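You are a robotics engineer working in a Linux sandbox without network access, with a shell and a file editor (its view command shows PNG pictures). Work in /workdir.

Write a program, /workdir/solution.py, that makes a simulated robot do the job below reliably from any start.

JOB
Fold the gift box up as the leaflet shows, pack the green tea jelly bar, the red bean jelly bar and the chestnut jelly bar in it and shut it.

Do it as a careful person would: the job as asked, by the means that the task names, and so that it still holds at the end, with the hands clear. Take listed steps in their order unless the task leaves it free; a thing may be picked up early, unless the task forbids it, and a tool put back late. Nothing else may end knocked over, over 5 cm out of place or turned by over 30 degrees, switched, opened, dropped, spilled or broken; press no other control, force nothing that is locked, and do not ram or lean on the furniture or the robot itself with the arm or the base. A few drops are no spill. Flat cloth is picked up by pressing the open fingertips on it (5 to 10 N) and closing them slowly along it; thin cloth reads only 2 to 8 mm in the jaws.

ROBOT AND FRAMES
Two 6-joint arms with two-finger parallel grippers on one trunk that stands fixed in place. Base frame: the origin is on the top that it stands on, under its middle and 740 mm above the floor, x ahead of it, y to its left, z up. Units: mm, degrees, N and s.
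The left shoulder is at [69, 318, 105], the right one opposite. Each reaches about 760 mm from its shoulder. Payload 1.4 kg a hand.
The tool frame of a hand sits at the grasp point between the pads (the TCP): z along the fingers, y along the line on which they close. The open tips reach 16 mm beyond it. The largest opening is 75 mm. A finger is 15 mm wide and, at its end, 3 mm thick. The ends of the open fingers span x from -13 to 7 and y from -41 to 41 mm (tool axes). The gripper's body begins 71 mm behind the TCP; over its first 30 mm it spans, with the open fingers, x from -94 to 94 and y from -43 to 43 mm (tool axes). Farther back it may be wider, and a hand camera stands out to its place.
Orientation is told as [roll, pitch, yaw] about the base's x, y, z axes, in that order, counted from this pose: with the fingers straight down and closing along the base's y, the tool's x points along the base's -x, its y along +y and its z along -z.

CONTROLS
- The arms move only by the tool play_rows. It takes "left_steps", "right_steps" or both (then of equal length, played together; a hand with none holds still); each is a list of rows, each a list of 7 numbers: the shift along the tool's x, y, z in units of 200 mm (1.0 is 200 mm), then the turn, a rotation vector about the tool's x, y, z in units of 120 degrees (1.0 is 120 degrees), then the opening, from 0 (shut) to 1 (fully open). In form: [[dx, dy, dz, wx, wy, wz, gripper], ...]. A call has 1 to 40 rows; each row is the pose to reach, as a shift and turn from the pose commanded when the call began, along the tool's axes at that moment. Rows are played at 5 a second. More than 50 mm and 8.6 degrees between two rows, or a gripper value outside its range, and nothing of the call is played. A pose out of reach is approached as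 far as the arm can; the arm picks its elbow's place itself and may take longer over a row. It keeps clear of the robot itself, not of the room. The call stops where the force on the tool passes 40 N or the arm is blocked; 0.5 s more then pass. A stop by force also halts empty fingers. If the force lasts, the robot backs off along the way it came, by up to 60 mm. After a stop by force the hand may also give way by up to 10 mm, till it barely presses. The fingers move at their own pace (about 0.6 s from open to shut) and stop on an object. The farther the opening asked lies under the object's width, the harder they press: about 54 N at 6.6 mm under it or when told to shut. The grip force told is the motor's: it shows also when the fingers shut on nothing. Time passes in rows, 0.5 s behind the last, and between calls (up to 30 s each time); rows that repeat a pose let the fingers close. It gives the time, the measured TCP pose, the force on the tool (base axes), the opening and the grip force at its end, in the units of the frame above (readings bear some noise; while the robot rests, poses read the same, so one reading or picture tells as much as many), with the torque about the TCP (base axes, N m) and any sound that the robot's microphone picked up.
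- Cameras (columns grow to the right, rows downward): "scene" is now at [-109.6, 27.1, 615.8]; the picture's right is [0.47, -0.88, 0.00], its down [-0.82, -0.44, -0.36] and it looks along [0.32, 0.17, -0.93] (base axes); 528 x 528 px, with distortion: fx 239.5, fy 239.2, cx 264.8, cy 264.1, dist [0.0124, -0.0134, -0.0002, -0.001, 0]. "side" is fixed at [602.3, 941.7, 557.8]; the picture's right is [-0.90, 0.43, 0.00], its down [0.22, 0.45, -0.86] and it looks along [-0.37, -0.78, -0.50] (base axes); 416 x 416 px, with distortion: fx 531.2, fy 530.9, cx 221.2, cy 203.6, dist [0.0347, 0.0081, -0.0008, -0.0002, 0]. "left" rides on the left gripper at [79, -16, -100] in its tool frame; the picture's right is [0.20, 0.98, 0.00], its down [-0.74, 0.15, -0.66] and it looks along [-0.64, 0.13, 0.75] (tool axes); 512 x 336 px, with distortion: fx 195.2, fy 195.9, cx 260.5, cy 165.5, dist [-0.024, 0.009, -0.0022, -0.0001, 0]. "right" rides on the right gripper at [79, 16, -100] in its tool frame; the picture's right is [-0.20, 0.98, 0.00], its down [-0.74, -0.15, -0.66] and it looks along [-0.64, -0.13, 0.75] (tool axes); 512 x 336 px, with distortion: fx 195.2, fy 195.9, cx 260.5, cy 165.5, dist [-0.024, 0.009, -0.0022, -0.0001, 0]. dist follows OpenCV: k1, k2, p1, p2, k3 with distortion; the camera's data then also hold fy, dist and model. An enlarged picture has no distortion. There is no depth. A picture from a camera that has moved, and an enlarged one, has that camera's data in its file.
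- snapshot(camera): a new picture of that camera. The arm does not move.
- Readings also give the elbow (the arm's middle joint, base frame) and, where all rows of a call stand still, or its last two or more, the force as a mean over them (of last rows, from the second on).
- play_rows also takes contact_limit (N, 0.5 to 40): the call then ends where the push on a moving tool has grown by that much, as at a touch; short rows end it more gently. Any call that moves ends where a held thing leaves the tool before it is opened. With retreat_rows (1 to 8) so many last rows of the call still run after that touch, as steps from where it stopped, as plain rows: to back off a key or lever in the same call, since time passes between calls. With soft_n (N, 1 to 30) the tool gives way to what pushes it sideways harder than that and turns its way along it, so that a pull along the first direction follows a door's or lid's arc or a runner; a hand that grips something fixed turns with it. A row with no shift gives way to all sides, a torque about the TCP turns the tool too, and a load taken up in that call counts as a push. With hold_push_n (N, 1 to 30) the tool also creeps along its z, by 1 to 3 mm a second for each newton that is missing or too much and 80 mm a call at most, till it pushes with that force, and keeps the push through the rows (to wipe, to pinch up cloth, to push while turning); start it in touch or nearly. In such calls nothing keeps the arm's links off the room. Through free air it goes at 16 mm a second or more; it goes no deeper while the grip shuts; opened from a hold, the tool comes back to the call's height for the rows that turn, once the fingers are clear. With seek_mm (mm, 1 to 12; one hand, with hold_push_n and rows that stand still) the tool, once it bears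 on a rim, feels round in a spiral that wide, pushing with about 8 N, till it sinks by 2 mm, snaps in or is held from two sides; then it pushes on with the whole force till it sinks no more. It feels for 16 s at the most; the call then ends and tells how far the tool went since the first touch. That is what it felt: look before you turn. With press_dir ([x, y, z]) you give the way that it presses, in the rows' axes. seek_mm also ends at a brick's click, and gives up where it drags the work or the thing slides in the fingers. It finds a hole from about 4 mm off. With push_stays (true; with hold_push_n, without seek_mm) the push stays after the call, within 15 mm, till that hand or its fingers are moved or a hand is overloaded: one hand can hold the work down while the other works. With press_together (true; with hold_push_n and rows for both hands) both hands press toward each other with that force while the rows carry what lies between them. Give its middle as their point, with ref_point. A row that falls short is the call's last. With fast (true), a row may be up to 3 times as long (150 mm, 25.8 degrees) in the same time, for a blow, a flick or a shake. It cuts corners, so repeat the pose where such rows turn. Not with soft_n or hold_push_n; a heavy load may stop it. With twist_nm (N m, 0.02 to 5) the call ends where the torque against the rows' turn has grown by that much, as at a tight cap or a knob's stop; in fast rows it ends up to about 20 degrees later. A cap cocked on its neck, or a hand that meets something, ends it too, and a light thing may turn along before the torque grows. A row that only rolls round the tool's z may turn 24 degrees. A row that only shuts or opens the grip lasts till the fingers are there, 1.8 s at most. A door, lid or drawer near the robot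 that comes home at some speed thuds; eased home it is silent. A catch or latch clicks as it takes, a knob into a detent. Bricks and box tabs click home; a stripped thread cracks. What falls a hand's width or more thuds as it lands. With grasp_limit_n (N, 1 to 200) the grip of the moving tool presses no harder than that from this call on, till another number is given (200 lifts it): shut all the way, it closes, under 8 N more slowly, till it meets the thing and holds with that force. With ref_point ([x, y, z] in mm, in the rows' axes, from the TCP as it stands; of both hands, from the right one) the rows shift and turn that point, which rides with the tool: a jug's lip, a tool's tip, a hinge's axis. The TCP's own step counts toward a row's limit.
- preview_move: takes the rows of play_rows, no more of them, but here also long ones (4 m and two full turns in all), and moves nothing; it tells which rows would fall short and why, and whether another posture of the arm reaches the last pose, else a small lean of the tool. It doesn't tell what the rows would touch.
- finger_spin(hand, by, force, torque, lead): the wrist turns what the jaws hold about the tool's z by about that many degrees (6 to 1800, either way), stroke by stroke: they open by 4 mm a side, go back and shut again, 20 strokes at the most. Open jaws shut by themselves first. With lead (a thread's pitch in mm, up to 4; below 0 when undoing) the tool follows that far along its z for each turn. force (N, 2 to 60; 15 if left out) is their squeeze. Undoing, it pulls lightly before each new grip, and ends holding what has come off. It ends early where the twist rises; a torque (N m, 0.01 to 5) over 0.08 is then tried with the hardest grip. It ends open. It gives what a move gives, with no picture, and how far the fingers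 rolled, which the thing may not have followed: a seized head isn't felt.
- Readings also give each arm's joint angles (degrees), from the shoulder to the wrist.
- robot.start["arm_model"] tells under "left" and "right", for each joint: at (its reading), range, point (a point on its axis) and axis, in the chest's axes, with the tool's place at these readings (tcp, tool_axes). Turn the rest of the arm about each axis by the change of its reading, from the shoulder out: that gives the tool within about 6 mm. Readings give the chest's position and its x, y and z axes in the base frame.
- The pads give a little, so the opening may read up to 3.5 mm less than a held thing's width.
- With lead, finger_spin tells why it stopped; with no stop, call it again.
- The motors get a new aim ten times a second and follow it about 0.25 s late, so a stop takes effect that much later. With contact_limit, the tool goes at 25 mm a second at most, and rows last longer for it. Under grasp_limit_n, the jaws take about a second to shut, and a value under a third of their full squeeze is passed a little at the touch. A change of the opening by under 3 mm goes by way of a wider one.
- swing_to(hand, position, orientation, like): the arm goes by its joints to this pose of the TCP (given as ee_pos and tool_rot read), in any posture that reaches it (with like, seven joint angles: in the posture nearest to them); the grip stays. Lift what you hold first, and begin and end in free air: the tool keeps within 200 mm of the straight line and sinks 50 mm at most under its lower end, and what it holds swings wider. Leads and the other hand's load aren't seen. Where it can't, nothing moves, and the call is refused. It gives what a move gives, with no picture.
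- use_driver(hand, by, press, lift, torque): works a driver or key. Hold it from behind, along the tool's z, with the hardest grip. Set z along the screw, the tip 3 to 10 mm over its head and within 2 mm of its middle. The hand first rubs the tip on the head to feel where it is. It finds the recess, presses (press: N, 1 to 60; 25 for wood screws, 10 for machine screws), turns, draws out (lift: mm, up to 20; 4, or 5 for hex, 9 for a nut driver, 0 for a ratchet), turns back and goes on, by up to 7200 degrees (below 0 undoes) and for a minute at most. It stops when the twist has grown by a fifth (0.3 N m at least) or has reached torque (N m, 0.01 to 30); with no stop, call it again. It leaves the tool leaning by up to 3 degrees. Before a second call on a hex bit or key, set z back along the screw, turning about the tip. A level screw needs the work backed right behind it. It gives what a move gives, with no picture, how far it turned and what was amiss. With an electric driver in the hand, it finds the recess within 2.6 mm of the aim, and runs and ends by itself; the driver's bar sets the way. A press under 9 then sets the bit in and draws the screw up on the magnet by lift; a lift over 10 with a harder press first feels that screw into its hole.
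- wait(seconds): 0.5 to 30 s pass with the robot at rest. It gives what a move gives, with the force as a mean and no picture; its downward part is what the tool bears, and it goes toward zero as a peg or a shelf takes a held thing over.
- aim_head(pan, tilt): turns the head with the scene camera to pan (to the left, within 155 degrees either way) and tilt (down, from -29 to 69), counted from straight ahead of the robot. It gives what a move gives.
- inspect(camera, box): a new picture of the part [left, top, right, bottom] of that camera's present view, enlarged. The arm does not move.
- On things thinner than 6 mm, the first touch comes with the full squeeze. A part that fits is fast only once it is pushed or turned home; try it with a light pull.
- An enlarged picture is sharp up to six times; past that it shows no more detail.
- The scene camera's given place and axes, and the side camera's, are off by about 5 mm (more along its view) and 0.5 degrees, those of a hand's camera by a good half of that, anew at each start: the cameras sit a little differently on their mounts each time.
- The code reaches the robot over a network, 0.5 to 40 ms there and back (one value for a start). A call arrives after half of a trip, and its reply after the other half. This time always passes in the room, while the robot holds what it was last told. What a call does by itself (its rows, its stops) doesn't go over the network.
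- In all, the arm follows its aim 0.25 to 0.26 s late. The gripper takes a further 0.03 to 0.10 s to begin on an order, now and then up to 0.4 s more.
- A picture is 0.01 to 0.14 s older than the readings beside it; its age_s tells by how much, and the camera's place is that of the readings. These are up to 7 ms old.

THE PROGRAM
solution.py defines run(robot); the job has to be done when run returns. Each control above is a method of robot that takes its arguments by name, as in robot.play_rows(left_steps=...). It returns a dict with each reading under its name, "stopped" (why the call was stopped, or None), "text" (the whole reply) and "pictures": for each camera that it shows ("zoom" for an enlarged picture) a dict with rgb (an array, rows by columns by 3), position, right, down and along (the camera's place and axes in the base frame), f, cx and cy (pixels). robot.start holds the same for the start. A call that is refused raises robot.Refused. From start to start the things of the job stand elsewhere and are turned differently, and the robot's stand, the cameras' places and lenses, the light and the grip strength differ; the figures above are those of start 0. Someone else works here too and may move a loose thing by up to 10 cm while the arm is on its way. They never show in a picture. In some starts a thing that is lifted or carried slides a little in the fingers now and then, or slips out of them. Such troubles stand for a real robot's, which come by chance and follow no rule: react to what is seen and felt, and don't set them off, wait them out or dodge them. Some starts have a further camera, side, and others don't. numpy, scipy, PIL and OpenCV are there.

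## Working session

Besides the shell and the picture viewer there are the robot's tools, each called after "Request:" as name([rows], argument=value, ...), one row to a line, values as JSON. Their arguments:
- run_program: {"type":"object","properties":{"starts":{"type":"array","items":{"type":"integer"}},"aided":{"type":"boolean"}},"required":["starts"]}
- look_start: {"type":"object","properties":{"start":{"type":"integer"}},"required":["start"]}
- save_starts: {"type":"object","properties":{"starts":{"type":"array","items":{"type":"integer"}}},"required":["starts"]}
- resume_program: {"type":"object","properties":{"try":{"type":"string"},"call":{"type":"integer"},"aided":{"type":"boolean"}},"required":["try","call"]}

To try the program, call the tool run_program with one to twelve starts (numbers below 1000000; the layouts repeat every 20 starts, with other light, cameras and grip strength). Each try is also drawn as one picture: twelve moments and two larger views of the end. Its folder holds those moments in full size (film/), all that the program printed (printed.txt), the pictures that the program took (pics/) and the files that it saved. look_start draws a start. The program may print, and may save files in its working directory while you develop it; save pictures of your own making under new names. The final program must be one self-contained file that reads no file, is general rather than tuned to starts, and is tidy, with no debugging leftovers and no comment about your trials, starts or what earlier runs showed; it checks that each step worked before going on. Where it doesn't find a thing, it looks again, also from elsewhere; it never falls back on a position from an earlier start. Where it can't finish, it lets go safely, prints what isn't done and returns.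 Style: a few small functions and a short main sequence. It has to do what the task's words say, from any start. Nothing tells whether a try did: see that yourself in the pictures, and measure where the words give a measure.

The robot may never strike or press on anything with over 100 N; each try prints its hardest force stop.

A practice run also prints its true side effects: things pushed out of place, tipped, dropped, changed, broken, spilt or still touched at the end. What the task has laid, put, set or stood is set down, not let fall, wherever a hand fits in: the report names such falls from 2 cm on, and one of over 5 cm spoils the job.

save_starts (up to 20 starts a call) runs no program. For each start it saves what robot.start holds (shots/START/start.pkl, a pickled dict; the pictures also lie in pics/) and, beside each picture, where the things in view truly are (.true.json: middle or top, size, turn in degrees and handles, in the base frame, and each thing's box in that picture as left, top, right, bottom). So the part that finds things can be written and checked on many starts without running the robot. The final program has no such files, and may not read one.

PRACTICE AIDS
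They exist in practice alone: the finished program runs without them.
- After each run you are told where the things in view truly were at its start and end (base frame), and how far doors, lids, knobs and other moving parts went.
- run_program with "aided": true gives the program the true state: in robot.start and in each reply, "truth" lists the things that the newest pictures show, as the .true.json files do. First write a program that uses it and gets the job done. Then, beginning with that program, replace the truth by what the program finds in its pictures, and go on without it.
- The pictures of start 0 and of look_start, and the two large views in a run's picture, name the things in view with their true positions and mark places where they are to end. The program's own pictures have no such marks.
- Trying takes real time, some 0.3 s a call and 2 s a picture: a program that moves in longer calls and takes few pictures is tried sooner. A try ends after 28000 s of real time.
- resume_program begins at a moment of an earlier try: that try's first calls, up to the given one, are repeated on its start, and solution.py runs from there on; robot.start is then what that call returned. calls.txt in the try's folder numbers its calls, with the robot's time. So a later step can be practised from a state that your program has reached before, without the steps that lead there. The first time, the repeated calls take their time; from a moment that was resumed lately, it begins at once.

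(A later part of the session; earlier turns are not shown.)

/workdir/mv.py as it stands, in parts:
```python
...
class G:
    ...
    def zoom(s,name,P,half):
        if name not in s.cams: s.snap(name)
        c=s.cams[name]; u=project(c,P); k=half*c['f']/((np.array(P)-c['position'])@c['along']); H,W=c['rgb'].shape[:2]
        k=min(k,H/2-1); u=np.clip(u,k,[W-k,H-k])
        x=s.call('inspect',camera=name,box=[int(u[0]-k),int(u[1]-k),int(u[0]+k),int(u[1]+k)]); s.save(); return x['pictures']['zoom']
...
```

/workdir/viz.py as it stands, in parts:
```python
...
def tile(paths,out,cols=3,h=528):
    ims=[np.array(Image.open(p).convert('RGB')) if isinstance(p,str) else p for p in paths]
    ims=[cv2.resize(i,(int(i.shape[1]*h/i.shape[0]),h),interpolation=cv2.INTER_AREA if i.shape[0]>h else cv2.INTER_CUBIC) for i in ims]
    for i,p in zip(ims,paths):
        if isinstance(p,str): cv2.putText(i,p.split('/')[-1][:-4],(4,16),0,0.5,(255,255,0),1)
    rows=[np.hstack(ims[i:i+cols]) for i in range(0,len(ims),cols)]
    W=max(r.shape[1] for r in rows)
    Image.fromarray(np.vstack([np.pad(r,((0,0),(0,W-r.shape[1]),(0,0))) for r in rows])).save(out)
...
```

Request:
resume_program(try="058_start0", call=196, aided=true)

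```text
start 0: the program ran to its end; ended at 416 s after 21 calls; force stops 0; side effects: none; picture: runs/059_start0/film.png
truly, at the start (base frame, mm): gift box middle [205.0, 98.0, 1.0], turned 85.0 degrees; green tea jelly bar middle [217.0, 413.0, 13.0], turned 3.0 degrees; gift box inside top [201.0, 98.0, 2.0], turned 85.0 degrees; red bean jelly bar middle [217.0, 485.0, 13.0], turned -4.0 degrees; chestnut jelly bar middle [217.0, 557.0, 13.0], turned 2.0 degrees; sweets tray middle [217.0, 485.0, 6.0], turned 0.0 degrees; gift box left front ear middle [275.0, -26.0, 1.0], turned to -0.0 degrees (shut 90.0, open 0.0); gift box left inner wall middle [190.0, -80.0, 1.0], turned to 0.0 degrees (shut 90.0, open 0.0); gift box left wall top middle [192.0, -52.0, 1.0], turned to 0.0 degrees (shut 90.0, open 0.0); gift box left outer wall middle [195.0, -24.0, 1.0], turned to -0.0 degrees (shut 90.0, open 0.0); gift box right inner wall middle [221.0, 275.0, 1.0], turned to 0.0 degrees (shut 90.0, open 0.0); gift box right wall top middle [218.0, 248.0, 1.0], turned to 0.0 degrees (shut 90.0, open 0.0); gift box left back ear middle [115.0, -13.0, 1.0], turned to 0.0 degrees (shut 90.0, open 0.0); gift box front wall middle [287.0, 91.0, 1.0], turned to 0.0 degrees (shut 90.0, open 0.0); gift box right outer wall middle [216.0, 219.0, 1.0], turned to 0.0 degrees (shut 90.0, open 0.0); gift box right back ear middle [135.0, 222.0, 1.0], turned to 0.0 degrees (shut 90.0, open 0.0)
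truly, at the end (base frame, mm): gift box middle [250.0, -34.0, 1.0], turned -89.0 degrees; green tea jelly bar middle [217.0, 413.0, 13.0], turned 3.0 degrees; red bean jelly bar middle [217.0, 485.0, 13.0], turned -4.0 degrees; chestnut jelly bar middle [217.0, 557.0, 13.0], turned 2.0 degrees; gift box left wall top middle [248.0, 60.0, 53.0], turned to 89.3 degrees (shut 90.0, open 0.0); gift box lid middle [256.0, -34.0, 54.0], turned to 94.6 degrees (shut 90.0, open 0.0); gift box tuck flap middle [199.0, -35.0, 32.0], turned to 83.9 degrees (shut 90.0, open 0.0); gift box left lid wing middle [252.0, 52.0, 35.0], turned to 94.3 degrees (shut 90.0, open 0.0); gift box right back ear middle [286.0, -127.0, 28.0], turned to 89.4 degrees (shut 90.0, open 0.0); gift box front wall middle [193.0, -35.0, 27.0], turned to 87.7 degrees (shut 90.0, open 0.0); gift box left outer wall middle [248.0, 62.0, 27.0], turned to 89.4 degrees (shut 90.0, open 0.0); gift box right wall top middle [252.0, -128.0, 53.0], turned to 88.6 degrees (shut 90.0, open 0.0); gift box right outer wall middle [252.0, -130.0, 27.0], turned to 89.4 degrees (shut 90.0, open 0.0); gift box right lid wing middle [255.0, -120.0, 35.0], turned to 94.5 degrees (shut 90.0, open 0.0); gift box left back ear middle [283.0, 60.0, 28.0], turned to 89.4 degrees (shut 90.0, open 0.0); gift box right inner wall middle [252.0, -125.0, 28.0], turned to 90.6 degrees (shut 90.0, open 0.0)
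truly, parts that move: gift box left front ear turns from 90 (shut) to 0 (open) degrees: -0 at the start, -0 to -0 on the way, -0 at the end; gift box left inner wall turns from 90 (shut) to 0 (open) degrees: 0 at the start, 0 to 89.9 on the way, 89.9 at the end; gift box left wall top turns from 90 (shut) to 0 (open) degrees: 0 at the start, 0 to 89.3 on the way, 89.3 at the end; gift box left outer wall turns from 90 (shut) to 0 (open) degrees: -0 at the start, -0 to 89.4 on the way, 89.4 at the end; gift box right inner wall turns from 90 (shut) to 0 (open) degrees: 0 at the start, 0 to 90.6 on the way, 90.6 at the end; gift box right wall top turns from 90 (shut) to 0 (open) degrees: 0 at the start, 0 to 88.7 on the way, 88.6 at the end; gift box left back ear turns from 90 (shut) to 0 (open) degrees: 0 at the start, 0 to 89.5 on the way, 89.4 at the end; gift box front wall turns from 90 (shut) to 0 (open) degrees: 0 at the start, 0 to 89.5 on the way, 87.7 at the end
#199 hook: l tip[ 30.  10. 155.] F[ 1. -1.  2.] w37 box(259,-42,1|-181,0) Linner=90 Llidwing=95 Louter=89 Lwalltop=89 Rlidwing=94 back=84 front=88 lid=3 tuckflap=110
#203 stop: l tip[ 15.  11. 148.] F[0. 0. 1.] w32 g1 r tip[ 67.  29. -10.] F[1. 1. 8.] g42 box(259,-42,1|-181,0) Linner=90 Llidwing=95 Louter=89 Lwalltop=89 Rlidwing=94 Rwalltop=89 back=84 lid=16 tuckflap=112
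#204 shut40: l tip[-17.   9. 122.] F[0. 0. 2.] w34 g1 r tip[ 67.  29. -10.] F[2. 1. 8.] g42 box(257,-42,1|-180,0) Linner=90 Llidwing=95 Louter=89 Lwalltop=89 Rlidwing=94 Rwalltop=89 back=84 lid=36 tuckflap=117
#207 shut58: l tip[-29.   8.  99.] F[0. 0. 1.] w35 g1 r tip[ 67.  29. -10.] F[-0.  1.  7.] g42 box(257,-44,1|-180,0) Linner=90 Llidwing=95 Louter=89 Lwalltop=89 Rlidwing=94 Rwalltop=89 back=84 front=88 lid=50 tuckflap=122
#209 shut75: l tip[-36.   6.  72.] F[ 0. -1.  2.] w38 g1 r tip[ 67.  29. -10.] F[-0.  1.  8.] g42 box(262,-45,1|-180,0) Linner=91 Llidwing=95 Louter=89 Lwalltop=89 Rlidwing=94 Rwalltop=89 back=84 front=88 lid=65 tuckflap=120
#211 open: l tip[-15.   9.  76.] F[-1.  1.  0.] w62 box(258,-44,1|-179,0) Linner=91 Llidwing=95 Louter=89 Lwalltop=89 Rlidwing=94 Rwalltop=89 back=84 front=88 lid=81 tuckflap=92
#212 home: l tip[-22.  14.  54.] F[ 0. -0.  3.] w71 box(252,-38,1|-179,0) Linner=91 Llidwing=94 Louter=89 Rinner=90 Rlidwing=94 Rwalltop=89 back=84 front=88 lid=98 tuckflap=81
#216 rest: l tip[-21.  45. 106.] F[ 1.  0. -0.] w71 box(250,-34,1|-179,0) Llidwing=94 Louter=89 Lwalltop=89 Rinner=90 Rlidwing=94 Router=89 Rwalltop=89 front=88 lid=95 tuckflap=84
```

```bash
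cd /workdir
python3 viz.py last 3 450 "-3:"
```

```text
runs/059_start0 3
```

View /workdir/tmp/a.png

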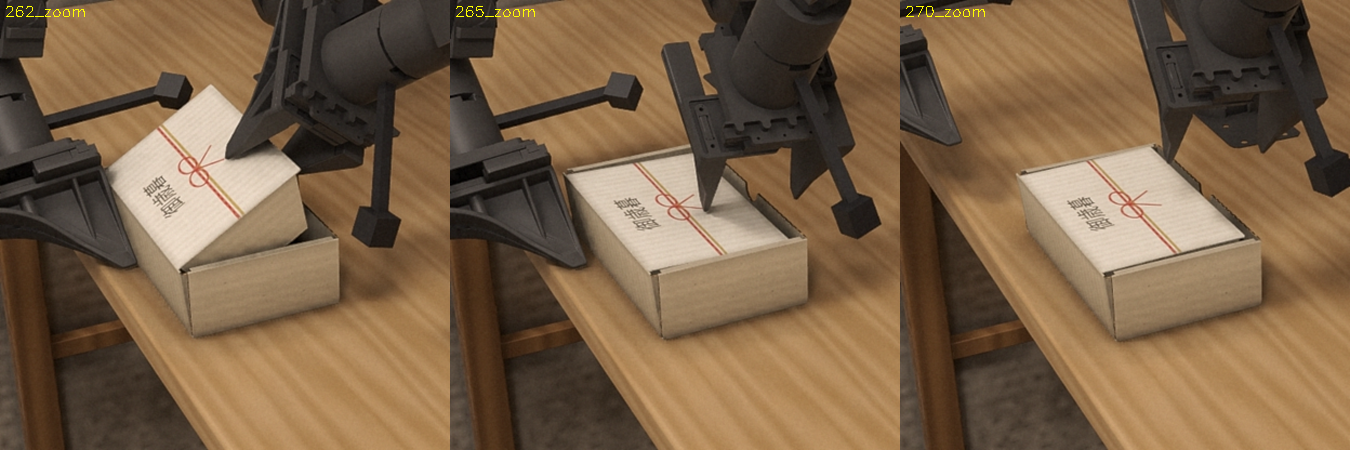

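```bash
cd /workdir
python3 -c "
from viz import *
tile([f'shots/{i}/pics/000_scene.png' for i in (1,2,3,5,7,8,11,12,14,16,18,19)],'tmp/a.png',4,400)"; cat fit.py; cat t2.py; ls runs/041_start0 | grep -v st
```

```text
import numpy as np, cv2
from lib import *
from boxm import PAN
from scipy.ndimage import gaussian_filter1d
SLOTS=[[(su*u,sv*v) for u,v in ((17.5,88.7),(41,88.7),(41,92.7),(17.5,92.7))] for su in(1,-1) for sv in (1,-1)]
def flat_edges(step=4):
    polys=[np.float32(p[3]) for p in PAN.values()]
    def card(q): return any(cv2.pointPolygonTest(p,(float(q[0]),float(q[1])),False)>=0 for p in polys) and not any(cv2.pointPolygonTest(np.float32(s),(float(q[0]),float(q[1])),False)>=0 for s in SLOTS)
    P=[];N=[]
    for poly in polys+[np.float32(s) for s in SLOTS]:
        for a,b in zip(poly,np.roll(poly,-1,0)):
            L=np.linalg.norm(b-a); n=max(1,int(L/step)); t=(b-a)/L; m=A(-t[1],t[0])
            for k in range(n):
                q=a+(b-a)*(k+.5)/n
                i,o=card(q+m*2.8),card(q-m*2.8)
                if i!=o: P.append([*q,1.8]); N.append([*(m if i else -m),0])
    return np.array(P),np.array(N)
FP,FN=flat_edges()
def chroma(rgb):
    x=np.log(rgb.astype(np.float32)+6)
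    return (x[...,2]+x[...,1])/2-x[...,0]
def sample(im,px): 
    return cv2.remap(im,px[...,0].astype(np.float32),px[...,1].astype(np.float32),cv2.INTER_LINEAR,borderMode=cv2.BORDER_REPLICATE)
def campose(c): return np.array(c['position'],float),Rot.from_matrix(np.array([c['right'],c['down'],c['along']]).T).as_matrix()
def withpose(c,p,R): return dict(c,position=p,right=R[:,0],down=R[:,1],along=R[:,2])
def edge_px(c,P,N):
    px=project(c,P); T=np.cross(N,[0,0,1.]); t=project(c,P+T*.5)-px; n=np.stack([-t[:,1],t[:,0]],1); n/=np.linalg.norm(n,axis=1)[:,None]+1e-9
    n*=np.sign(((project(c,P+N*.5)-px)*n).sum(1))[:,None]
    H,W=c['rgb'].shape[:2]; d=(P-c['position'])@c['along']
    ok=(d>30)&(d>0.5*np.linalg.norm(P-c['position'],axis=1))&(px>4).all(1)&(px<[W-5,H-5]).all(1)
    return px,n,ok
def fit_cam(c,P,N,center,sr=4.,sp=6.,verbose=False):
    F=chroma(c['rgb']); G=cv2.GaussianBlur(c['rgb'].astype(np.float32).mean(2),(0,0),1); lit=np.float32(G>0.35*np.percentile(G,85))
    p0,R0=campose(c)
    def cam(x): Q=rv(x[:3]); return withpose(c,center+Q@(p0-center)+x[3:],Q@R0)
    Fb=cv2.GaussianBlur(F,(0,0),2.5); best=(-1,None); rng=np.random.default_rng(0)
    def score(x):
        px,n,ok=edge_px(cam(x),P[::2],N[::2]); a,b=(px+n*3)[None],(px-n*3)[None]
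        return (np.clip(sample(Fb,a)-sample(Fb,b),-.05,.1)*sample(lit,a)*sample(lit,b))[0][ok].sum()
    S=np.r_[[sr]*3,[sp]*3]; X=rng.normal(size=(500,6))*S*.8
    for it in range(5):
        sc=np.array([score(x) for x in X]); E=X[np.argsort(-sc)[:12]]
        X=np.vstack([E,E[rng.integers(12,size=150)]+rng.normal(size=(150,6))*S*.3*.7**it])
    x=E[0]; Fs=cv2.GaussianBlur(F,(0,0),.7)
    for R in (6,5,4,3,3,2.5):
        px,n,ok=edge_px(cam(x),P,N); s=np.arange(-R-3,R+3.01,.25)
        Q=px[:,None]+s[None,:,None]*n[:,None]; g=gaussian_filter1d(sample(Fs,Q),3,axis=1,order=1)[:,12:-12]*4
        k=g.argmax(1); w=g.max(1); off=s[12:-12][k]
        ok&=(w>.015)&(k>0)&(k<g.shape[1]-1)&(sample(lit,Q).min(1)>.5)
        tgt=px+off[:,None]*n
        for j in range(3):
            f=lambda x:((project(cam(x),P[ok])-tgt[ok])*n[ok]).sum(1)
            r=f(x); Jm=np.stack([(f(x+e*.01)-r)/.01 for e in np.eye(6)],1); W=np.minimum(w[ok]/.06,1)/(1+(r/(R/5))**2)
            H=Jm.T@(W[:,None]*Jm)+np.diag(1/S**2); x=x-np.linalg.solve(H,Jm.T@(W*r)+x/S**2)
    return x,cam(x),H,ok.sum(),np.median(np.abs(r)),(P[ok],tgt[ok],n[ok],W)
import pickle; from fit import *; from kin import Kin
np.set_printoptions(precision=2)
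st,_=pickle.load(open('cal0.pkl','rb')); out=pickle.load(open('fit0.pkl','rb'))
def grav(k,q):
    p,R,Ax,P,_=k.fk(q,True)
    com=[(1,1.47,(P[1]+P[2])/2),(2,.98,(P[2]+P[3])/2),(3,.47,(P[3]+P[4])/2),(4,.4,(P[4]+P[5])/2),(5,.6,p+R@A(-44,0,-90))]
    return np.array([sum(m*9.81e-3*np.cross(c-P[j],[0,0,-1])@Ax[j] for i,m,c in com if i>=j) for j in range(6)])
for h in HANDS:
    k=Kin(st,h); O=[o for o in out if o[0]==h]
    def design(i,terms):
        _,c,(p,R,q),x,H,_=O[i]; _,_,Jm=k.jac(q); Jq=np.vstack([Jm[3:],np.radians(Jm[:3])]); t=grav(k,q)
        dq=q-O[i-1][2][2]
        cols=[];pr=[]
        for n in terms:
            if n=='off': cols+=list(Jq.T); pr+=[2]*6
            if n=='cam':
                for a in R.T: cols.append(np.r_[a,np.radians(np.cross(a,p-c['position']))]); pr.append(.4)
                for a in R.T: cols.append(np.r_[0,0,0,a]); pr.append(2.5)
            if n=='sag': cols+=list((Jq*t).T[1:5]); pr+=[1]*4
            if n=='lash': cols+=list((Jq*np.tanh(t/.1)).T[1:5]); pr+=[1]*4
            if n=='dir': cols+=list((Jq*np.sign(dq)).T); pr+=[1]*6
            if n=='base':
                for a in np.eye(3): cols.append(np.r_[0,0,0,a]); pr.append(2)
            if n=='gain': cols+=list((Jq*(q-[60,10,100,60,90,0])/57).T); pr+=[1]*6
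        return np.array(cols).T,np.array(pr),x,np.linalg.inv(np.linalg.inv(H)+np.diag([.05]*3+[.3]*3)**2)
    for terms in (['off','cam'],['off','cam','sag'],['off','cam','sag','lash'],['off','cam','sag','dir'],['off','cam','sag','base'],['off','cam','sag','gain'],['off','cam','sag','lash','dir','gain','base']):
        Ds=[design(i,terms) for i in range(len(O))]
        Hh=sum(M.T@W@M for M,_,_,W in Ds)+np.diag(1/Ds[0][1]**2); th=np.linalg.solve(Hh,sum(M.T@W@x for M,_,x,W in Ds))
        res=np.array([x-M@th for M,_,x,_ in Ds]); print(h,terms,'rms',np.sqrt((res**2).mean(0)),'\n     ',th[:6],th[6:12],th[12:])
print([grav(k,o[2][2]) for o in O[:6]])
calls.txt
film
film.png
pics
printed.txt
solution.py
```

View /workdir/tmp/a.png

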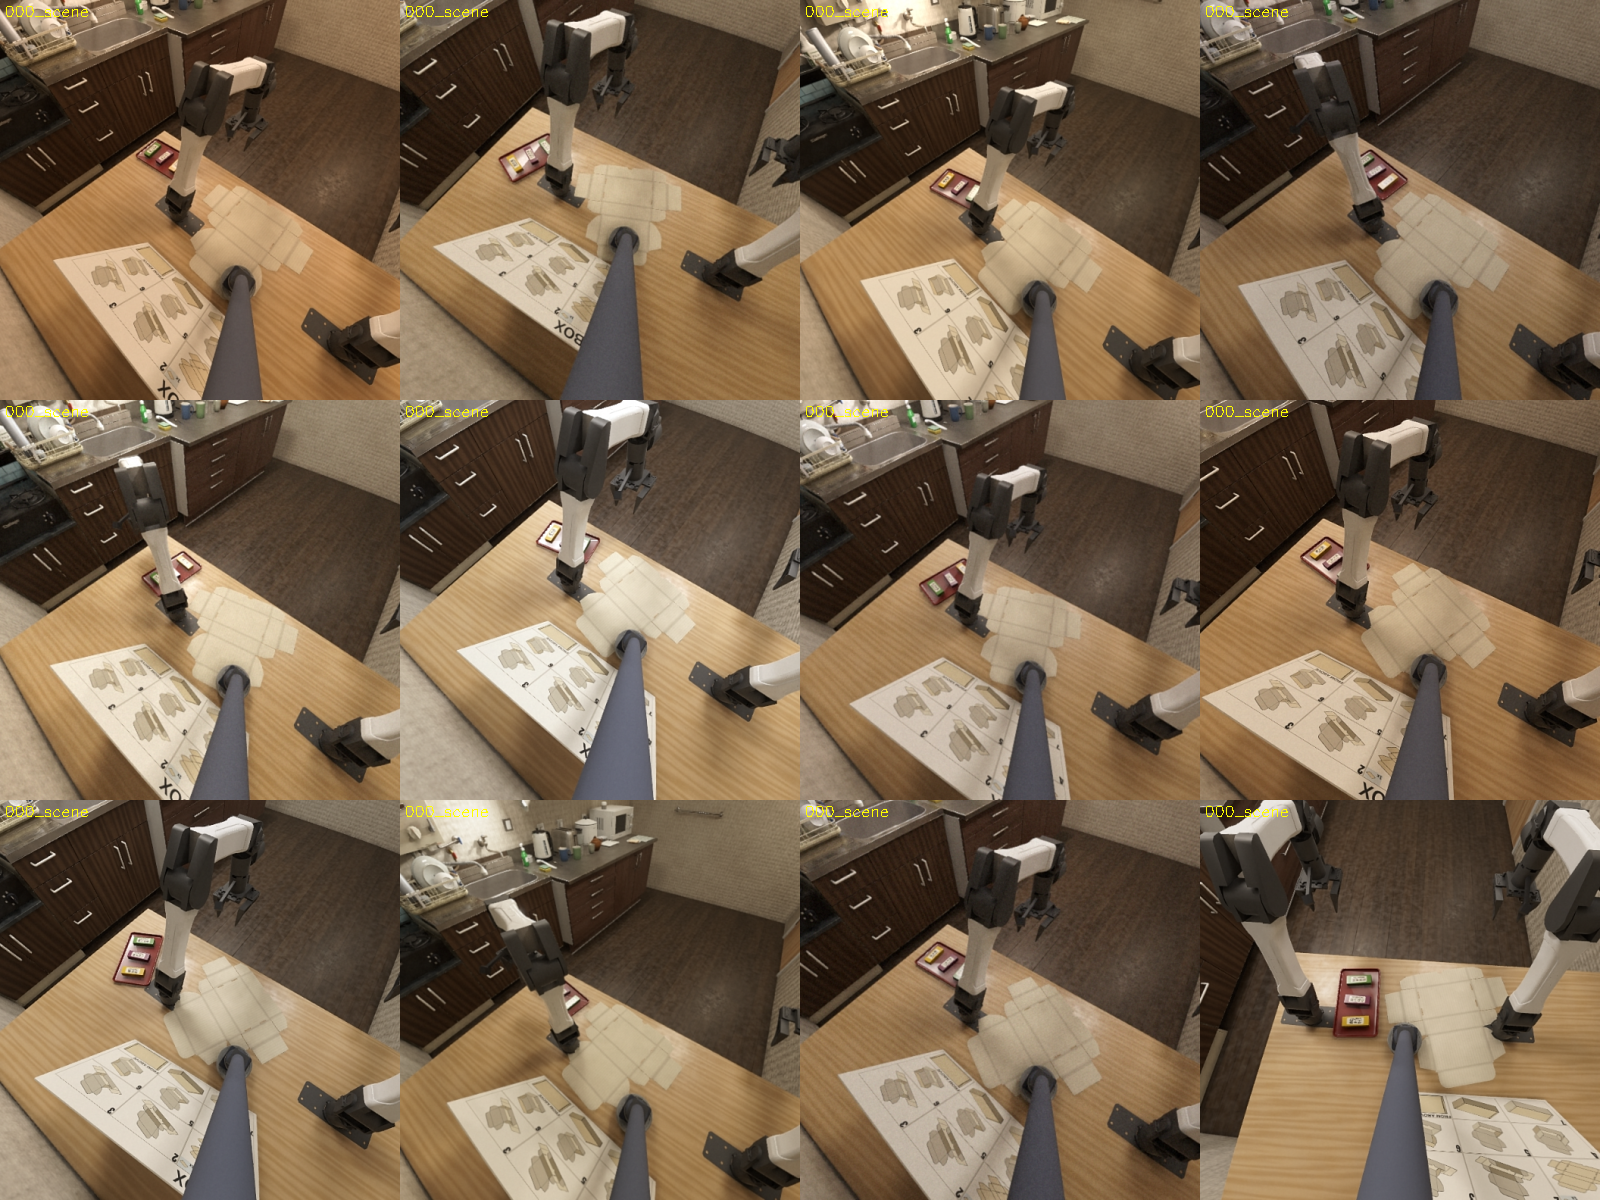

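```bash
cd /workdir; ls; cat mv.py; cat lib.py
```

```text
__pycache__
boxm.py
cal0.pkl
chk.py
dry.py
fit.py
fit0.pkl
grip.py
kin.py
lib.py
mv.py
pics
runs
shots
solution.py
start0
steps.py
t1.py
t2.py
t3.py
t4.py
t5.py
t6.py
t7.py
t8.py
t9.py
tmp
viz.py
import numpy as np, pickle
from lib import rv,logR,A,rpy2R,project,short,OFF0,KP
from kin import Kin
np.set_printoptions(precision=1,suppress=True,linewidth=200)
L,R='left','right'; SG={L:1,R:-1}; OTHER={L:R,R:L}
TIP=A(-3,0,16)
def Rz(a): return rv([0,0,a])
def orient(lx,ly,cam): return rv([-ly,lx,0])@Rz(cam)@np.diag([1.,-1,-1])
class Way:
    def __init__(s,p,R,w=0,F=(0,0,0),pad=0): s.p=np.array(p,float); s.R=R; s.w=w; s.F=np.array(F,float); s.pad=pad; s.t=TIP+A(0,pad*w/2,0)
    def mix(a,b,t): return Way(a.p+(b.p-a.p)*t,a.R@rv(logR(a.R.T@b.R)*t),a.w+(b.w-a.w)*t,a.F+(b.F-a.F)*t,a.pad+(b.pad-a.pad)*t)
    def but(s,dp=(0,0,0),F=None,w=None): return Way(s.p+dp,s.R,s.w if w is None else w,s.F if F is None else F,s.pad)
class Frame:
    def __init__(s,x,y,yaw,z=0): s.o=A(x,y,z); s.R=Rz(yaw); s.yaw=yaw
    def way(s,h,X,Y,z,lean=(0,0),cam=90,w=0,F=(0,0,0),pad=0):
        m=SG[h]; return Way(s.o+s.R@A(X,m*Y,z),s.R@orient(lean[0],m*lean[1],m*cam),w,s.R@A(F[0],m*F[1],F[2]),m*pad)
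    def local(s,h,p,point=True): return s.R.T@(p-s.o*point)*A(1,SG[h],1)
class G:
    def __init__(s,robot,off=OFF0,at=None):
        s.robot=robot; s.r=dict(robot.start); s.cams=dict(robot.start.get('pictures',{})); s.off=off
        st=pickle.load(open('/workdir/shots/0/start.pkl','rb')); s.k={h:Kin(st,h) for h in (L,R)}
        s.cmd={}; s.way={}; s.box=Frame(0,0,0); s.sounds=[]; s.strict=True
        for h in (L,R): s.sync(h)
        if at:
            s.cmd,s.way=pickle.load(open(f'/workdir/runs/{at[0]}_start0/st{at[1]}.pkl','rb'))
        s.n=at[1] if at else 0
    def sync(s,h):
        s.cmd[h]=(np.array(s.r[h+'_ee_pos']),rpy2R(s.r[h+'_tool_rot'])); p,Rm=s.true(h)
        s.way[h]=Way(p,Rm,s.way[h].w if h in s.way else s.r[h+'_gripper_width'])
    def q(s,h):
        return s.k[h].ik(np.array(s.r[h+'_ee_pos']),rpy2R(s.r[h+'_tool_rot']),np.array(s.r[h+'_joint angles'])[[0,1,3,4,5,6]])[0]
    def true(s,h,pad=0):
        p,Rm=s.k[h].fk(s.q(h)+s.off[h]); return p+Rm@(TIP+A(0,pad*s.r[h+'_gripper_width']/2,0)),Rm
    def tip(s,h): return s.box.local(h,s.true(h,s.way[h].pad)[0])
    def aim(s,h,w,q0):
        k=s.k[h]; q,e=k.ik(w.p-w.R@w.t,w.R,q0)
        qc=q+np.degrees(k.jac(q)[2].T@np.r_[w.F,np.cross(w.R@w.t,w.F)]/1000/KP)-s.off[h]
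        if e>1 or k.margin(qc).min()<0: print('IK!',h,w.p,qc,round(e))
        return k.fk(qc),q
    def call(s,name,**kw):
        x=getattr(s.robot,name)(**kw); s.n+=1; s.r.update(x); s.save(); return x
    def go(s,step=40,astep=8,hold=0,**kw):
        W={h:[s.way[h]]+list(kw.pop(h)) for h in (L,R) if h in kw}; rows={h:[] for h in W}; q={h:s.q(h) for h in W}
        N=max(map(len,W.values()))
        for h in W: W[h]+=[W[h][-1]]*(N-len(W[h]))
        for i in range(1,N):
            ends={h:(rows[h][-1][1] if rows[h] else s.cmd[h],s.aim(h,w[i],q[h])[0]) for h,w in W.items()}
            n=int(np.ceil(max(max(.1,(np.linalg.norm(w[i].p-w[i-1].p)+np.linalg.norm(w[i].t-w[i-1].t)+2*np.linalg.norm(w[i].F-w[i-1].F))/step,abs(w[i].w-w[i-1].w)/step,np.linalg.norm(ends[h][1][0]-ends[h][0][0])/45,np.linalg.norm(logR(ends[h][0][1].T@ends[h][1][1]))/min(astep,7.5)) for h,w in W.items())))
            while True:
                seg={h:[(x,s.aim(h,x,q[h])) for x in (w[i-1].mix(w[i],k/n) for k in range(1,n+1))] for h,w in W.items()}
                cc={h:[ends[h][0]]+[c for _,(c,_) in seg[h]] for h in W}
                if all(np.linalg.norm(a[0]-b[0])<49 and np.linalg.norm(logR(a[1].T@b[1]))<8.4 for h in W for a,b in zip(cc[h],cc[h][1:])): break
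                n+=1
                if n>60: raise RuntimeError('jump')
            for h in W: rows[h]+=[(x,c) for x,(c,_) in seg[h]]; q[h]=seg[h][-1][1][1]
        for h in W: rows[h]+=[rows[h][-1]]*hold
        N=len(next(iter(rows.values()))); i=0
        while i<N:
            n=min(40,N-i)
            while any(np.linalg.norm(logR(s.cmd[h][1].T@c[1]))>110 for h in W for _,c in rows[h][i:i+n]): n-=1
            args={}
            for h in W:
                p0,R0=s.cmd[h]
                args[h+'_steps']=[[float(v) for v in (*(R0.T@(p-p0)/200),*(logR(R0.T@Rm)/120),min(1,max(0,x.w/75)))] for x,(p,Rm) in rows[h][i:i+n]]
            x=s.call('play_rows',**args,**kw); i+=n
            for h in W: s.way[h],s.cmd[h]=rows[h][i-1]
            bad=[l for l in x['text'].split('\n') if 'reach' in l or 'sound' in l or 'heard' in l or 'click' in l]
            if bad or x['stopped']: print('!!',bad,x['stopped'])
            fail=x['stopped'] or any('reach' in b for b in bad)
            if fail:
                for h in W: s.sync(h)
            pickle.dump((s.cmd,s.way),open(f'st{s.n}.pkl','wb'))
            if fail:
                if s.strict: s.rep('STOP',L,R); raise SystemError('stop')
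                return False
        return True
    def snap(s,name):
        s.cams[name]=s.call('snapshot',camera=name)['pictures'][name]; s.save(); return s.cams[name]
    def save(s): pickle.dump((s.cmd,s.way),open(f'st{s.n}.pkl','wb'))
    def zoom(s,name,P,half):
        if name not in s.cams: s.snap(name)
        c=s.cams[name]; u=project(c,P); k=half*c['f']/((np.array(P)-c['position'])@c['along']); H,W=c['rgb'].shape[:2]
        k=min(k,H/2-1); u=np.clip(u,k,[W-k,H-k])
        x=s.call('inspect',camera=name,box=[int(u[0]-k),int(u[1]-k),int(u[0]+k),int(u[1]+k)]); s.save(); return x['pictures']['zoom']
    def T(s): return {short(t['name']):t for t in s.r.get('truth',[])}
    def ang(s,n): return s.T().get(n,{}).get('now',-99)
    def tbox(s,near=0):
        t=s.T().get('giftbox')
        if t: s.box=Frame(*t['centre'][:2],(t['yaw']-90-near+90)%180-90+near)
        return s.box
    def rep(s,tag,*hs):
        T=s.T(); t=T.get('giftbox'); 
        print(f"#{s.n} {tag}:",*[f"{h[0]} tip{s.tip(h).round()} F{s.box.local(h,np.array(s.r[h+'_force']),0).round()}"+(f" w{s.r[h+'_gripper_width']:.0f}" if s.r[h+'_gripper_width']>1 else '')+(f" g{s.r.get(h+'_grip_force',0):.0f}" if s.r.get(h+'_grip_force',0)>1 else '') for h in hs],
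          f"box({t['centre'][0]:.0f},{t['centre'][1]:.0f},{t['centre'][2]:.0f}|{t['yaw']-90:.0f},{t['tilt']})" if t else '',*[f"{n}={t['now']:.0f}" for n,t in sorted(T.items()) if abs(t.get('now',0))>2 and not('ear' in n and 86<t['now']<92)])
import numpy as np, json, time
from scipy.spatial.transform import Rotation as Rot
np.set_printoptions(precision=1,suppress=True,linewidth=200)
DOWN=np.diag([-1.,1.,-1.])
HANDS=('left','right')
def rpy2R(rpy): return Rot.from_euler('xyz',rpy,degrees=True).as_matrix()@DOWN
def R2rpy(R): return Rot.from_matrix(R@DOWN).as_euler('xyz',degrees=True)
def rv(v): return Rot.from_rotvec(np.asarray(v,float),degrees=True).as_matrix()
def logR(R): return Rot.from_matrix(R).as_rotvec(degrees=True)
def A(*x): return np.array(x,float)
def project(c,P):
    P=np.asarray(P,float)-np.array(c['position'])
    x=P@np.array(c['right']); y=P@np.array(c['down']); z=P@np.array(c['along'])
    x=x/z;y=y/z
    if 'dist' in c:
        k1,k2,p1,p2,k3=c['dist']; r=x*x+y*y; k=1+k1*r+k2*r*r+k3*r**3
        x,y=x*k+2*p1*x*y+p2*(r+2*x*x),y*k+p1*(r+2*y*y)+2*p2*x*y
    return np.stack([c['f']*x+c['cx'],c.get('fy',c['f'])*y+c['cy']],-1)
def short(n): return n.replace('gift box ','').replace('left ','R').replace('right ','L').replace(' wall','').replace(' ','')
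class Rig:
    def __init__(s,robot):
        s.robot=robot; s.r=robot.start; s.cams=dict(robot.start['pictures'])
        s.cmd={h:(s.pos(h),s.rot(h),min(1,s.r[h+'_gripper_width']/75)) for h in HANDS}
    def pos(s,h): return np.array(s.r[h+'_ee_pos'])
    def rot(s,h): return rpy2R(s.r[h+'_tool_rot'])
    def path(s,step=30,astep=8,hold=0,quiet=False,**kw):
        W={h:[s.cmd[h]]+list(kw.pop(h)) for h in HANDS if h in kw}
        for h,w in W.items():
            for i in range(1,len(w)):
                x=tuple(w[i])+(None,)*3; w[i]=tuple(w[i-1][j] if x[j] is None else x[j] for j in range(3))
        rows={h:[] for h in W}
        for i in range(1,len(next(iter(W.values())))):
            n=int(max(max(1,np.ceil(np.linalg.norm(w[i][0]-w[i-1][0])/step),np.ceil(np.linalg.norm(logR(w[i-1][1].T@w[i][1]))/astep)) for w in W.values()))
            for h,w in W.items():
                a,b=w[i-1],w[i]; d=logR(a[1].T@b[1])
                rows[h]+=[(a[0]+(b[0]-a[0])*k/n,a[1]@rv(d*k/n),b[2]) for k in range(1,n+1)]
        for h in W: rows[h]+=[rows[h][-1]]*hold
        N=len(next(iter(rows.values()))); i=0
        while i<N:
            n=min(40,N-i)
            while any(np.linalg.norm(logR(s.cmd[h][1].T@x[1]))>110 or np.abs(s.cmd[h][1].T@(x[0]-s.cmd[h][0])).max()>600 for h in W for x in rows[h][i:i+n]): n-=1
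            args={}
            for h in W:
                p0,R0,_=s.cmd[h]
                args[h+'_steps']=[[float(x) for x in (*(R0.T@(p-p0)/200),*(logR(R0.T@R)/120),g)] for p,R,g in rows[h][i:i+n]]
            s.r=s.robot.play_rows(**args,**kw)
            for h in W: s.cmd[h]=rows[h][i+n-1]
            i+=n
            bad=[l for l in s.r['text'].split('\n') if 'reach' in l or 'sound' in l or 'heard' in l]
            if bad: print('!!',bad)
            if s.r['stopped'] or any('reach' in b for b in bad):
                for h in W: s.cmd[h]=(s.pos(h),s.rot(h),s.cmd[h][2])
                break
        if not quiet:
            for h in W: s.show(h)
        return s.r
    def move(s,h,p=None,R=None,g=None,**kw): return s.path(**{h:[(p,R,g)]},**kw)
    def show(s,h):
        r=s.r
        print(f"t={r['clock']:.0f}",h[0],'cmd',s.cmd[h][0],'d',s.pos(h)-s.cmd[h][0],logR(s.rot(h)@s.cmd[h][1].T),'F',r[h+'_force'],'w',r[h+'_gripper_width'],r['stopped'] or '')
    def snap(s,name):
        x=s.robot.snapshot(camera=name); s.r={**s.r,**x}; s.cams[name]=x['pictures'][name]; return s.cams[name]
    def zoom(s,name,P,half):
        c=s.cams[name]; u=project(c,P); k=half*c['f']/((np.array(P)-c['position'])@c['along']); H,W=c['rgb'].shape[:2]
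        k=min(k,H/2-1); u=np.clip(u,k,[W-k,H-k])
        s.r={**s.r,**s.robot.inspect(camera=name,box=[int(u[0]-k),int(u[1]-k),int(u[0]+k),int(u[1]+k)])}; return s.r['pictures']['zoom']
    def truth(s):
        T=s.r.get('truth',[])
        print('   T',*[f"box{t['centre']} {t['yaw']-90:.0f} tilt{t['tilt']}" for t in T if t['name']=='gift box'],*[f"{short(t['name'])}={t['now']:.0f}" for t in T if t.get('now')])
from kin import Kin
KP=A(80,80,80,10,10,10)
class Cal(Rig):
    """poses are true fingertip poses"""
    def __init__(s,robot,off):
        Rig.__init__(s,robot); import pickle
        st=pickle.load(open('/workdir/shots/0/start.pkl','rb')); s.k={h:Kin(st,h) for h in HANDS}; s.off=off
    def q(s,h): return np.array(s.r[h+'_joint angles'])[[0,1,3,4,5,6]]
    def true(s,h,tip=A(0,0,16)):
        q,_=s.k[h].ik(s.pos(h),s.rot(h),s.q(h)); p,R=s.k[h].fk(q+s.off[h]); return p+R@tip,R
    def aim(s,h,p,R,g,F=None,tip=A(0,0,16)):
        k=s.k[h]; q,e=k.ik(p-R@tip,R,[60,10,110,60,90,0])
        if e>1 or k.margin(q).min()<0: print('IK!',h,p,q)
        if F is not None: q=q+np.degrees(k.jac(q)[2].T@np.r_[F,np.cross(R@tip,F)]/1000/KP)
        return (*k.fk(q-s.off[h]),g)
    def ang(s,n): return {short(t['name']):t.get('now') for t in s.r['truth']}.get(n,-99)
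OFF0={'left':A(-.81,.32,.99,-.6,-1.74,-2.05),'right':A(-.55,1.69,.03,1,.84,-4.41)}
```

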